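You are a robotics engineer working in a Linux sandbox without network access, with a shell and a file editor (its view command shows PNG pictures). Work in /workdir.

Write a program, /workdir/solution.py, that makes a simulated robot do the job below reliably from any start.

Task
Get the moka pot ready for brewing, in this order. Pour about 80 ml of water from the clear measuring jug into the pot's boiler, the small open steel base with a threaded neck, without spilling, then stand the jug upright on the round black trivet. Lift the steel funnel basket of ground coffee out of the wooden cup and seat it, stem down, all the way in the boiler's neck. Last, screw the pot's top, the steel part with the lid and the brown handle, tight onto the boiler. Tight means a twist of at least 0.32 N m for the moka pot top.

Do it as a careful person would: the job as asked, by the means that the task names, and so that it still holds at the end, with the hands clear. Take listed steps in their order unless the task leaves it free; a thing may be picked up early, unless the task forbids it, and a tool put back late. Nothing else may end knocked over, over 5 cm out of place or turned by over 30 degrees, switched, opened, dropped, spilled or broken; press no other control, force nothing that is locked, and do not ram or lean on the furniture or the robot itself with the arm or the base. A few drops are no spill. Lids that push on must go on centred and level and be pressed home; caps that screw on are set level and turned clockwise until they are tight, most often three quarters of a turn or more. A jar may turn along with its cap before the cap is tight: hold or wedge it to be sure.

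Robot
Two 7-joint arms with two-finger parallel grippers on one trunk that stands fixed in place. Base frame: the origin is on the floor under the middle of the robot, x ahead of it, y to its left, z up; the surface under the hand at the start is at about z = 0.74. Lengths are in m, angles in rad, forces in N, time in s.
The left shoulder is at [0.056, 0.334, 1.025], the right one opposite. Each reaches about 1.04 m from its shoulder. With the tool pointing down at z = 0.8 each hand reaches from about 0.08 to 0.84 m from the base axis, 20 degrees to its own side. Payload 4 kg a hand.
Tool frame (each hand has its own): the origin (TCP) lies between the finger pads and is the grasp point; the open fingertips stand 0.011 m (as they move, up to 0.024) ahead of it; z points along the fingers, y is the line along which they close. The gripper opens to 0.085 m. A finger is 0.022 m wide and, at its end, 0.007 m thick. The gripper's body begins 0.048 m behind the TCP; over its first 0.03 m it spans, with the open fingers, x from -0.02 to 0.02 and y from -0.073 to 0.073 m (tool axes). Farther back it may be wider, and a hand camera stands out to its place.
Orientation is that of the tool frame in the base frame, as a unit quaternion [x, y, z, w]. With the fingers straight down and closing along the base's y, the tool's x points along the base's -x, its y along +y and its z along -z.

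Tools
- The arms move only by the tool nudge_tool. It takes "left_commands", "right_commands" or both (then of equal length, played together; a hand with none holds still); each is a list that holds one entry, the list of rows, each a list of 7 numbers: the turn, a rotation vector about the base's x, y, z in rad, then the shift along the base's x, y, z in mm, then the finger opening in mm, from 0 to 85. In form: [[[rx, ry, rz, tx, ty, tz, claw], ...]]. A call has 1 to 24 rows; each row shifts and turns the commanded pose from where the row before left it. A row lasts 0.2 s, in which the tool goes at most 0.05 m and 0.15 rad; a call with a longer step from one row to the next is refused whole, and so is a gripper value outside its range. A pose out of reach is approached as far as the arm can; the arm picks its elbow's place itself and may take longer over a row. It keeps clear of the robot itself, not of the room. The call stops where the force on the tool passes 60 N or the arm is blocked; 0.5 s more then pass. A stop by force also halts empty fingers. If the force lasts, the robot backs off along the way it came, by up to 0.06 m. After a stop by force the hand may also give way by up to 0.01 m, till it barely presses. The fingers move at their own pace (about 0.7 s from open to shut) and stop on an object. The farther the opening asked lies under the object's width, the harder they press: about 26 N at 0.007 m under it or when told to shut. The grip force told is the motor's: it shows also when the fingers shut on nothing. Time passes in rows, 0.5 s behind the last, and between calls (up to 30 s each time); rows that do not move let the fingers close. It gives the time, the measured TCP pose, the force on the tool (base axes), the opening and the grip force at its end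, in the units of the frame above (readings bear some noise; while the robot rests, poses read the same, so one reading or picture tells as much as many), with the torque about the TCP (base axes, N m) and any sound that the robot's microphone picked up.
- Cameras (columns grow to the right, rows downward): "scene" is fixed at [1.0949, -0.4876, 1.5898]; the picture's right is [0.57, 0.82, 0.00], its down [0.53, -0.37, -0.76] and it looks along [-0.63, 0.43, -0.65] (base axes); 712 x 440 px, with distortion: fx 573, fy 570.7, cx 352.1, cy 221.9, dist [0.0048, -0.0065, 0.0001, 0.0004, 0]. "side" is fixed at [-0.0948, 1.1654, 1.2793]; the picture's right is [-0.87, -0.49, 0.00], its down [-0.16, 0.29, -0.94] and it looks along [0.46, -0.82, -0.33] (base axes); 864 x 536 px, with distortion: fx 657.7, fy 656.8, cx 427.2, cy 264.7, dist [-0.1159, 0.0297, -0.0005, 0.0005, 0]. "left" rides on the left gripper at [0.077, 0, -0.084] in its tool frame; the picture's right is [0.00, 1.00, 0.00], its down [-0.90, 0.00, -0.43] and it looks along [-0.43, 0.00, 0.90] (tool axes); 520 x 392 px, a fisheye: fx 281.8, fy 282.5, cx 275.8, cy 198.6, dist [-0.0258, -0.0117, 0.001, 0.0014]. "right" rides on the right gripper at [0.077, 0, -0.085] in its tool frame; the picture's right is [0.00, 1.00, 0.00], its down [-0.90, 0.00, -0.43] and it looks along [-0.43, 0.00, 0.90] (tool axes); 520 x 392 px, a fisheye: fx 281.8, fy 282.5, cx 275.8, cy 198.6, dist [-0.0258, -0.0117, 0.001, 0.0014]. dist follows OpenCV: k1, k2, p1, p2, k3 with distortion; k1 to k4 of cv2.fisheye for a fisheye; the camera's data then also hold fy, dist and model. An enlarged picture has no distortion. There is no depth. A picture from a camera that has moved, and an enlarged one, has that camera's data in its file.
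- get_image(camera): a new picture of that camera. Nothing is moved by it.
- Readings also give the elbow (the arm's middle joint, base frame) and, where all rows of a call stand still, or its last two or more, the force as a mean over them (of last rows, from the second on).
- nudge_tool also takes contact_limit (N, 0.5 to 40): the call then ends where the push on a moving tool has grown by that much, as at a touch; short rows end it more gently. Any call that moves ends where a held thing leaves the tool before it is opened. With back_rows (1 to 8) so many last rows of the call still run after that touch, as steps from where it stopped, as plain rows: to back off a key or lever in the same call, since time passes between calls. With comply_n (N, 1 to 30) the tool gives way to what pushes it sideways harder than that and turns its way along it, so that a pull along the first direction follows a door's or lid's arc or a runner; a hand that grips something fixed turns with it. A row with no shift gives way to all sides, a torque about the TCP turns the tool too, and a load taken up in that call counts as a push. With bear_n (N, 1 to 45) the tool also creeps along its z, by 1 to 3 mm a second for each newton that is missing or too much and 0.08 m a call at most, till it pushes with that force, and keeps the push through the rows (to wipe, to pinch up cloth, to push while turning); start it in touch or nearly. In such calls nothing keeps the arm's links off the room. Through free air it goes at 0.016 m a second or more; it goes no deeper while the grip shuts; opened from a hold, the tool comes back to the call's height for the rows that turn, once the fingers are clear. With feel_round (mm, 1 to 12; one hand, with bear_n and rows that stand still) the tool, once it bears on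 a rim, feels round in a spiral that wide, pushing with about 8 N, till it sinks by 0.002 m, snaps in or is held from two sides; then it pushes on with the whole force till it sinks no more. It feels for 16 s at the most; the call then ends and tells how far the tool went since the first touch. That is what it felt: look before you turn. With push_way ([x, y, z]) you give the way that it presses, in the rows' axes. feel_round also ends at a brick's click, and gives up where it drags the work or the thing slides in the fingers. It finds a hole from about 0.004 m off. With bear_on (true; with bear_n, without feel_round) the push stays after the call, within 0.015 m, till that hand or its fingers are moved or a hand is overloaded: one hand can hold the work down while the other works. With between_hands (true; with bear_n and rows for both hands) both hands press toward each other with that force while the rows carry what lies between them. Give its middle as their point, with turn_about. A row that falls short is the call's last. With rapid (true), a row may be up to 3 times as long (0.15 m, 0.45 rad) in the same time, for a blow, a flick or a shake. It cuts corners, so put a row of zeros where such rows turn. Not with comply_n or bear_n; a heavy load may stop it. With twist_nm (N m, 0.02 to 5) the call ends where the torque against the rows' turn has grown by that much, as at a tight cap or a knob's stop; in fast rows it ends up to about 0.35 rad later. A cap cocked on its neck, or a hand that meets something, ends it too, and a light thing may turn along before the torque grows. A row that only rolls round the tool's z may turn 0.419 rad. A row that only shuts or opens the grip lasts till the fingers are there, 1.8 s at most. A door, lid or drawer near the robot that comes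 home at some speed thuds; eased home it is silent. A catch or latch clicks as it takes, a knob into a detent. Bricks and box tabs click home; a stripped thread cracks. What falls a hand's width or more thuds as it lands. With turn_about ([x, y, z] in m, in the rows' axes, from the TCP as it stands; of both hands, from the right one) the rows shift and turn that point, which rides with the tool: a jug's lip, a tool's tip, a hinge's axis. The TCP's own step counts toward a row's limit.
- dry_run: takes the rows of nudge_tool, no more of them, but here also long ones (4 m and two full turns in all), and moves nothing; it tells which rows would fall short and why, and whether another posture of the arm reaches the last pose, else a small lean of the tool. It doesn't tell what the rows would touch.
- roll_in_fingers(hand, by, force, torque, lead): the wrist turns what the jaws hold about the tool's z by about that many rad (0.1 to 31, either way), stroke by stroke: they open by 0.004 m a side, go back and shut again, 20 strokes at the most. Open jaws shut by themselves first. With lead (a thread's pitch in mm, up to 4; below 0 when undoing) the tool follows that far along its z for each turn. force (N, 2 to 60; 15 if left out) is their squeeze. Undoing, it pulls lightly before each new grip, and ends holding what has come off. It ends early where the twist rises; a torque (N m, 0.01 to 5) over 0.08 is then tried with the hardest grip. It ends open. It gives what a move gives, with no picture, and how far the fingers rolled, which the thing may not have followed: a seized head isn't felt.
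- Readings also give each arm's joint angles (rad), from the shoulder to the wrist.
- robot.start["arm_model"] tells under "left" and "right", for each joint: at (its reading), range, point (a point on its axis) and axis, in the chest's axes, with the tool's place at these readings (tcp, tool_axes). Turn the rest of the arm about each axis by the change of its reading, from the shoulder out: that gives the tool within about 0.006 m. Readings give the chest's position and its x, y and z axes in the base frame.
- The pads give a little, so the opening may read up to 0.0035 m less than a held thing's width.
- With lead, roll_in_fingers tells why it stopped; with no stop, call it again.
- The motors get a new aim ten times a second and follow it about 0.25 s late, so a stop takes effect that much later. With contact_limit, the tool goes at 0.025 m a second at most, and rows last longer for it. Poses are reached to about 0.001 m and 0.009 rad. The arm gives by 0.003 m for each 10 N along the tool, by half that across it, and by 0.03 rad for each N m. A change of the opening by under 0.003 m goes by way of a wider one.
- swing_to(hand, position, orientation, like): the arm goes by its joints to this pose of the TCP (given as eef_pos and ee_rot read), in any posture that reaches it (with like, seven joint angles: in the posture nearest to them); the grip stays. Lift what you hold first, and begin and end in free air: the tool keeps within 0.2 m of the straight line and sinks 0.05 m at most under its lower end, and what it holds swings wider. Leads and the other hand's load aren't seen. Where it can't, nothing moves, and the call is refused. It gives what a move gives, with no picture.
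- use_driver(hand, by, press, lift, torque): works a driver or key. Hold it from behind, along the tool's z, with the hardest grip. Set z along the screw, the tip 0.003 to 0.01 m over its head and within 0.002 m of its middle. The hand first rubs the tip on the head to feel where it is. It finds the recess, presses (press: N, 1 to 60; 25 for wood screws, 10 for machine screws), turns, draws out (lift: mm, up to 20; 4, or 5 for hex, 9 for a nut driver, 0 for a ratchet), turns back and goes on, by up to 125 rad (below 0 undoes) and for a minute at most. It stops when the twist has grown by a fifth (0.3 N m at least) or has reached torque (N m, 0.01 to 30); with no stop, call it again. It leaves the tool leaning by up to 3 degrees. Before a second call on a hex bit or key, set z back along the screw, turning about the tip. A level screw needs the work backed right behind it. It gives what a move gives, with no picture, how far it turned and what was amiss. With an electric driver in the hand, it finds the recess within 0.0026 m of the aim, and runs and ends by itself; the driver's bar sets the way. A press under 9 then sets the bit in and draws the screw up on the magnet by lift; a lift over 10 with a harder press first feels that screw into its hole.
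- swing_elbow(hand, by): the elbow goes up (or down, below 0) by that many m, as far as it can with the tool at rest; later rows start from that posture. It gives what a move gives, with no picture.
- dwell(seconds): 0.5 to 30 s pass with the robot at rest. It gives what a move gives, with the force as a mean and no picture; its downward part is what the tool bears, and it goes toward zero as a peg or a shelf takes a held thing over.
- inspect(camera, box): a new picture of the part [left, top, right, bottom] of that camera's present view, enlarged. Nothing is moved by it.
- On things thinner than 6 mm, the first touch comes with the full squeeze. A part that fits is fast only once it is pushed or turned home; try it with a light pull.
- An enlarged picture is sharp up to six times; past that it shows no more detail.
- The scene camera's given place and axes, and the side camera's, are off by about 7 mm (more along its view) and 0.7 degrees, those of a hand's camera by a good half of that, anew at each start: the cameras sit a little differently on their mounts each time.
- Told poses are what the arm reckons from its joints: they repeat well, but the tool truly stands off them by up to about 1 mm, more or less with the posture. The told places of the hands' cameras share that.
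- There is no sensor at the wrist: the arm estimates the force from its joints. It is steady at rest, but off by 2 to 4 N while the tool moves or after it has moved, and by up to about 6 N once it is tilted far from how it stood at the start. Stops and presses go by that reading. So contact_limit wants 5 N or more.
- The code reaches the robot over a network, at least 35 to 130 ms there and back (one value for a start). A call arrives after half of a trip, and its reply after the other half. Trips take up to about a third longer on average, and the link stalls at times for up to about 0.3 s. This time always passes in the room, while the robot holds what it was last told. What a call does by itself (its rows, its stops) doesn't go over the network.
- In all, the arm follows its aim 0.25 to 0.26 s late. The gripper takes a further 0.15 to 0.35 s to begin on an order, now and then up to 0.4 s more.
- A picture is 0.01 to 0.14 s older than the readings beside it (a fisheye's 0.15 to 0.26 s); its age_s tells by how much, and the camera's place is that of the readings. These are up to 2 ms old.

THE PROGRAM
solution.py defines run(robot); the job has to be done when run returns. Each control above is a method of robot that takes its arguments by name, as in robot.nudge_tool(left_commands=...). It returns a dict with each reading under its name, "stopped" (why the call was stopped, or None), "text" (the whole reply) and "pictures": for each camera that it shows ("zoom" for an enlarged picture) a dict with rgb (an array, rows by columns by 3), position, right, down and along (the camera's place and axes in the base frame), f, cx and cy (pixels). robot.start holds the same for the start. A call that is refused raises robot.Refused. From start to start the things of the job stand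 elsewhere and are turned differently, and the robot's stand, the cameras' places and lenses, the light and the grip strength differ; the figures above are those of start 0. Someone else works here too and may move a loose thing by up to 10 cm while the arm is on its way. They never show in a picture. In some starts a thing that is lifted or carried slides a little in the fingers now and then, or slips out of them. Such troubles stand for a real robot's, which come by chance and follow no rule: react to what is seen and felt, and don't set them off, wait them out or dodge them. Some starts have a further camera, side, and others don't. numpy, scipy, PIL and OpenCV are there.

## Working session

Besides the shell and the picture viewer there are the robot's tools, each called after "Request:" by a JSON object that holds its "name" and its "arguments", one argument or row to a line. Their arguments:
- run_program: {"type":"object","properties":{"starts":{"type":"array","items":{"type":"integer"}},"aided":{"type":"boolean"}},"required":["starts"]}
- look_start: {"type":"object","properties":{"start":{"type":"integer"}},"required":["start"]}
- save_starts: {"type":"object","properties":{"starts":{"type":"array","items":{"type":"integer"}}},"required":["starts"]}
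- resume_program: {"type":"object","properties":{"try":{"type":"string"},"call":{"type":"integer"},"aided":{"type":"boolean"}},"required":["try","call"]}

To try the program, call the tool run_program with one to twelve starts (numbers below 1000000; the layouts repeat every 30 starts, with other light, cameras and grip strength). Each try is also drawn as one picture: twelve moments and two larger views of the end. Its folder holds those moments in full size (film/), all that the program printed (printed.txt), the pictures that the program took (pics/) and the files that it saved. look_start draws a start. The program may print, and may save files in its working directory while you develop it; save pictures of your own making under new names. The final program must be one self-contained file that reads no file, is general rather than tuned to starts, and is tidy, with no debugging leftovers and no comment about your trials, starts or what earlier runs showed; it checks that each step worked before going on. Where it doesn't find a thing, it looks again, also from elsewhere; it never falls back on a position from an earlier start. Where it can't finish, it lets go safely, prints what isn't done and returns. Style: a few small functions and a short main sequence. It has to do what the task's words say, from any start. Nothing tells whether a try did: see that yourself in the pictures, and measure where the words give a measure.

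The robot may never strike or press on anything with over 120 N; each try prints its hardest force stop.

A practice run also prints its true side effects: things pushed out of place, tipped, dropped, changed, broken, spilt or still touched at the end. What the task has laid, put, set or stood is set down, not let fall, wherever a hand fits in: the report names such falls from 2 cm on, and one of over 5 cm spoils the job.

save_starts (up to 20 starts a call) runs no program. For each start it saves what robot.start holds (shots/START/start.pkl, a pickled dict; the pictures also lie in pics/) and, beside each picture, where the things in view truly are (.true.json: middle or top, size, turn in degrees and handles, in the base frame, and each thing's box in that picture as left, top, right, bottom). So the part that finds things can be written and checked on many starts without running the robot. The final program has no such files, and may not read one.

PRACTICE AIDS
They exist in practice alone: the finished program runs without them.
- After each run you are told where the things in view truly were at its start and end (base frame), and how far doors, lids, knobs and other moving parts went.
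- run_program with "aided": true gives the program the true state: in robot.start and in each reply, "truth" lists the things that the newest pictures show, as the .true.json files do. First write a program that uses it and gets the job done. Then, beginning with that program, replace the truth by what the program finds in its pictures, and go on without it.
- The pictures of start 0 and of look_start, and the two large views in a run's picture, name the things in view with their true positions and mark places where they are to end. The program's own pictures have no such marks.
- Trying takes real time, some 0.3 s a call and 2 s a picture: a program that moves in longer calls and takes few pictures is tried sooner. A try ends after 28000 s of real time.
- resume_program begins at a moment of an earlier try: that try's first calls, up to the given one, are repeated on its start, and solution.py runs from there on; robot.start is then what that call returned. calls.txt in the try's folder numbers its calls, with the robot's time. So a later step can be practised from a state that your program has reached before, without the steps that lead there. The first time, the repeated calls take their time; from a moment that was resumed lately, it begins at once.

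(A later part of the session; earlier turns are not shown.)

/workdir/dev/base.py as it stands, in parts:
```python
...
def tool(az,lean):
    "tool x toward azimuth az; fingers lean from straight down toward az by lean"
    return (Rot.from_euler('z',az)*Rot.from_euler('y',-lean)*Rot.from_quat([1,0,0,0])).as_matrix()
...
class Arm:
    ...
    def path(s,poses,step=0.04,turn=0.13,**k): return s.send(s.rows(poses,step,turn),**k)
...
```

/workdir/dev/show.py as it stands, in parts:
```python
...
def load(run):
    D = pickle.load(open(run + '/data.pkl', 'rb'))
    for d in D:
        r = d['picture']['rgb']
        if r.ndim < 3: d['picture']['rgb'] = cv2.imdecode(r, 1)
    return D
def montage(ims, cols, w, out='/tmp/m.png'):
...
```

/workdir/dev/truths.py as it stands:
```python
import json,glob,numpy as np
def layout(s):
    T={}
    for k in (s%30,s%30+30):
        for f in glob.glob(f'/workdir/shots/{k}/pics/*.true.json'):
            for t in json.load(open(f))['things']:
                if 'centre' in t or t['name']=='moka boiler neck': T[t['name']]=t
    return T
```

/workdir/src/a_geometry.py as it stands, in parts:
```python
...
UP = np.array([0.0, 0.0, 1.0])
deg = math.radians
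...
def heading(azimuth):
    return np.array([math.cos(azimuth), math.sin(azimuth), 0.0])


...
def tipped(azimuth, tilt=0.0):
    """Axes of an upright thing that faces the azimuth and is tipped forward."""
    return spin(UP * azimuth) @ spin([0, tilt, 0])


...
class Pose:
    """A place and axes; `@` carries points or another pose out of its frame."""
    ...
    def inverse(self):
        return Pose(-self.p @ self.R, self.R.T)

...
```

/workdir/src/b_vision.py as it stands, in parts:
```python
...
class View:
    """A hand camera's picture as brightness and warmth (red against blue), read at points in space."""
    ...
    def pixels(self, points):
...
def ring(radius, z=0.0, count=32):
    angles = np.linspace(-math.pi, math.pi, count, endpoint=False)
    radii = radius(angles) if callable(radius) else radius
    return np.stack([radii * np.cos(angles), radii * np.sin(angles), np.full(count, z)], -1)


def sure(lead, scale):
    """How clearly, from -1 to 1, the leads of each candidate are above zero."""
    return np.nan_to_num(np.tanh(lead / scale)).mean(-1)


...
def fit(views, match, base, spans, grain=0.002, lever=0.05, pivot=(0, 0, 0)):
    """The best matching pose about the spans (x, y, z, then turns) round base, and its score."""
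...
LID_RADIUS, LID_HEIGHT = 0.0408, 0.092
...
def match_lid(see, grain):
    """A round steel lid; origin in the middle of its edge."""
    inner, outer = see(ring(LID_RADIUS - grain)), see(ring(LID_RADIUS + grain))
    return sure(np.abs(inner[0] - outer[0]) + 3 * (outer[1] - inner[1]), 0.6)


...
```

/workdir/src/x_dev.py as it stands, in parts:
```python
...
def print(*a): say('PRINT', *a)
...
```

```bash
cd /workdir && cat > dev/v7.py <<'EOF'
import sys,pickle,time,glob; sys.path.insert(0,'dev')
from v1 import *
from show import load, montage
def overlay(v,pose,rings):
    im=v.picture['rgb'].copy()
    for r,z in rings:
        u,w=v.pixels(pose@ring(r,z,48))
        for a,b in zip(u,w): cv2.circle(im,(int(round(a)),int(round(b))),1,(0,255,0),-1)
    return im
if __name__=='__main__':
  ims=[]
  for run,ns in (('runs/020_start4',(200,195)),('runs/020_start8',(207,212,234))):
    for d in load(run):
        if d['n'] in ns:
            v=View(d['picture'],Pose(*d['tool']),Pose(*d['mount'])); t=d['truth']['moka pot top']; print(d['n'],t['centre'],t['yaw'],t['tilt'],d['truth']['moka pot lid']['centre'],v.tool.p)
            lid=Pose(np.array(t['centre'])+0.019*heading(deg(t['yaw']))+UP*0.045,tipped(deg(t['yaw']+180)))
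            print(v.tool.inverse()@lid.p)
            ims.append((overlay(v,lid,[(LID_RADIUS,0),(0.0075,0.022)]),str(d['n'])))
  montage(ims,3,520)
EOF
python dev/v7.py
```

```text
195 [0.53, -0.131, 0.787] -90.0 0 [0.53, -0.15, 0.836] [ 0.5298 -0.1452  0.952 ]
[-0.014  -0.0294  0.1156]
200 [0.53, -0.13, 0.817] -90.0 0 [0.53, -0.15, 0.866] [ 0.5298 -0.1498  0.8524]
[ 0.0008  0.0003 -0.0096]
207 [0.53, -0.081, 0.817] -90.0 0 [0.53, -0.1, 0.866] [ 0.53   -0.1001  0.8524]
[ 0.0001 -0.     -0.0096]
212 [0.288, -0.037, 0.858] 15.0 0 [0.307, -0.032, 0.907] [ 0.3072 -0.0325  0.8936]
[ 0.0007  0.0007 -0.0094]
234 [0.291, -0.041, 0.838] 28.0 0 [0.308, -0.032, 0.887] [ 0.3082 -0.0322  1.0022]
[-0.0305  0.0068  0.115 ]
```

View /tmp/m.png

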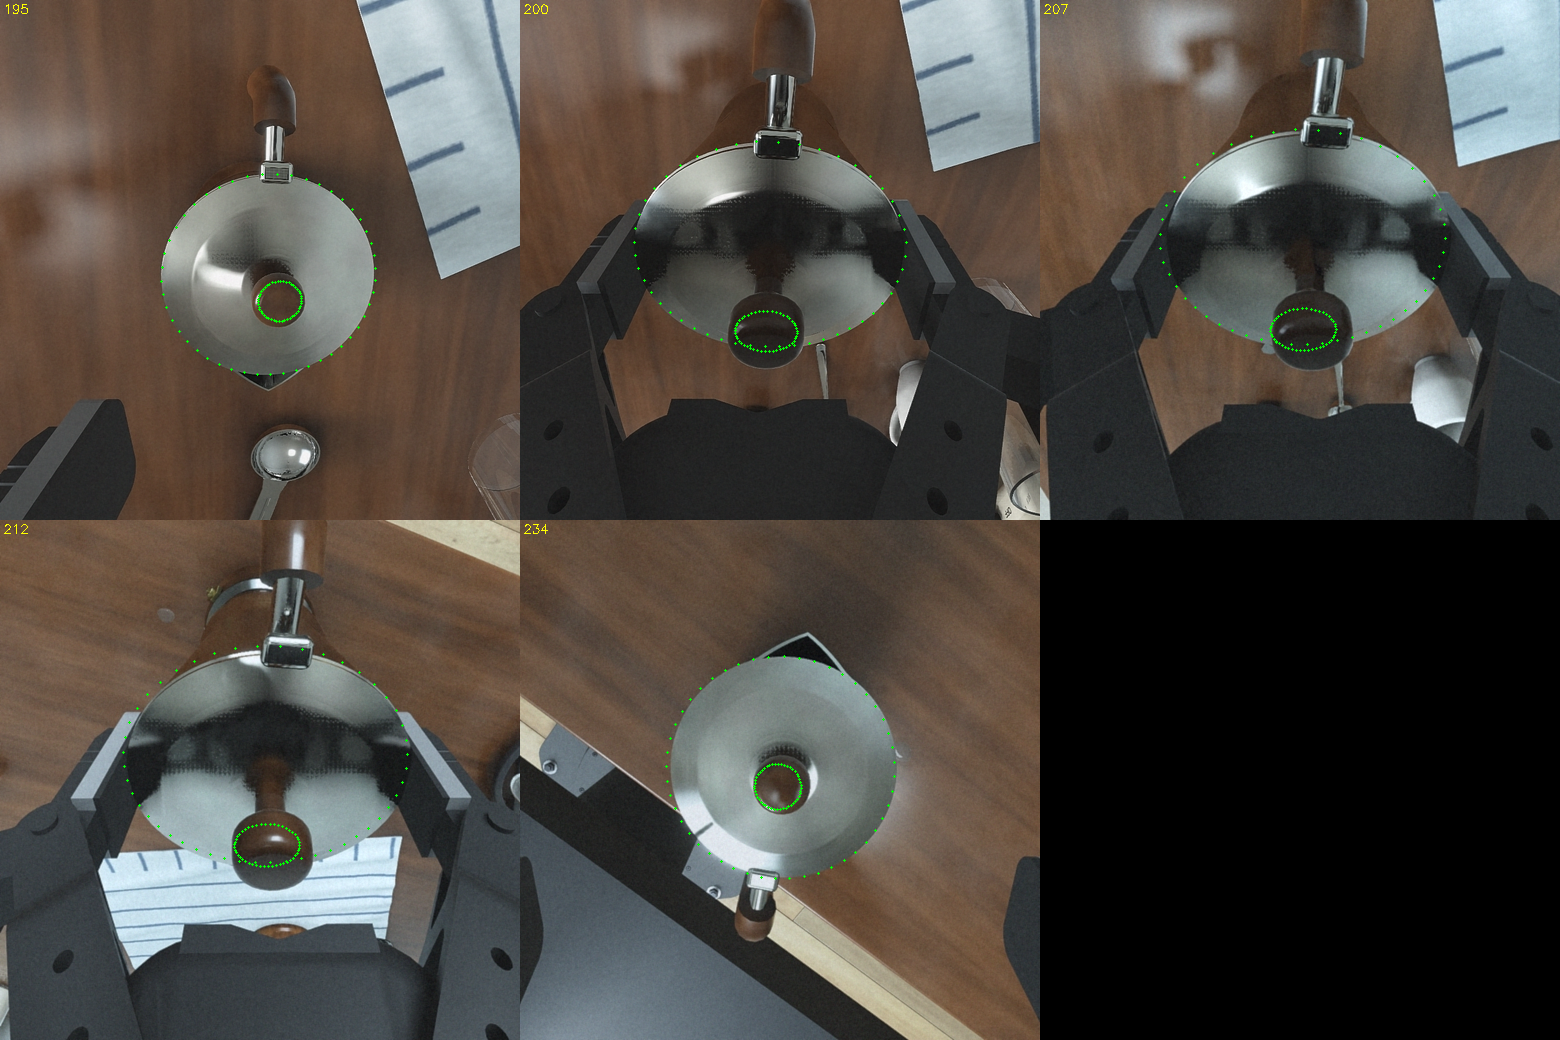

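```bash
cd /workdir && cat > dev/v8.py <<'EOF'
from v7 import *
def match_held_top(see, grain):
    slant = tipped(0, deg(56)).T
    inner, outer = (see(ring(KR + side * grain, 0, 16) @ slant + [0, 0, KZ]) for side in (-1, 1))
    return (2 * match_lid(see, grain) + sure(outer[0] - inner[0], 0.4)) / 3
ims=[]
for KR,KZ in ((0.0093,0.0225),(0.009,0.0235),(0.0093,0.0235),(0.009,0.0225)):
  print(KR,KZ)
  for run,ns in (('runs/020_start4',(200,)),('runs/020_start8',(207,212))):
    for d in load(run):
        if d['n'] in ns:
            v=View(d['picture'],Pose(*d['tool']),Pose(*d['mount']))
            base=v.tool@Pose([0.002,0,-0.006],np.diag([1,-1,-1])@tipped(0,0.06)); t=time.time()
            p,sc=fit([v],match_held_top,base,[0.008,0.002,0.012,0,0.25,0],0.0015,0.03)
            h=v.tool.inverse()@p; print('  ',d['n'],(h.p*1000).round(1),'pitch',round(math.degrees(h.R[0,2]),1),round(sc,2),round(time.time()-t,2))
EOF
python dev/v8.py
```

```text
0.0093 0.0225
   200 [-0.3  0.2 -8.2] pitch 3.1 0.56 0.11
   207 [-0.7  1.7 -8.8] pitch 3.1 0.58 0.06
   212 [-0.2  1.5 -9.7] pitch 3.1 0.57 0.05
0.009 0.0235
   200 [-0.5  0.2 -7.8] pitch 3.4 0.54 0.07
   207 [-0.8  1.5 -8.6] pitch 3.4 0.56 0.06
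   212 [-1.8  1.9 -8.3] pitch 8.1 0.58 0.06
0.0093 0.0235
   200 [-0.3  0.2 -8.2] pitch 3.1 0.53 0.08
   207 [-1.1  1.7 -7.9] pitch 4.2 0.54 0.06
   212 [-1.8  1.9 -8.1] pitch 8.4 0.54 0.06
0.009 0.0225
   200 [-0.7  0.4 -7.5] pitch 3.8 0.59 0.06
   207 [-0.9  1.7 -8.2] pitch 3.8 0.62 0.06
   212 [-0.8  1.7 -8.8] pitch 4.5 0.6 0.06
```

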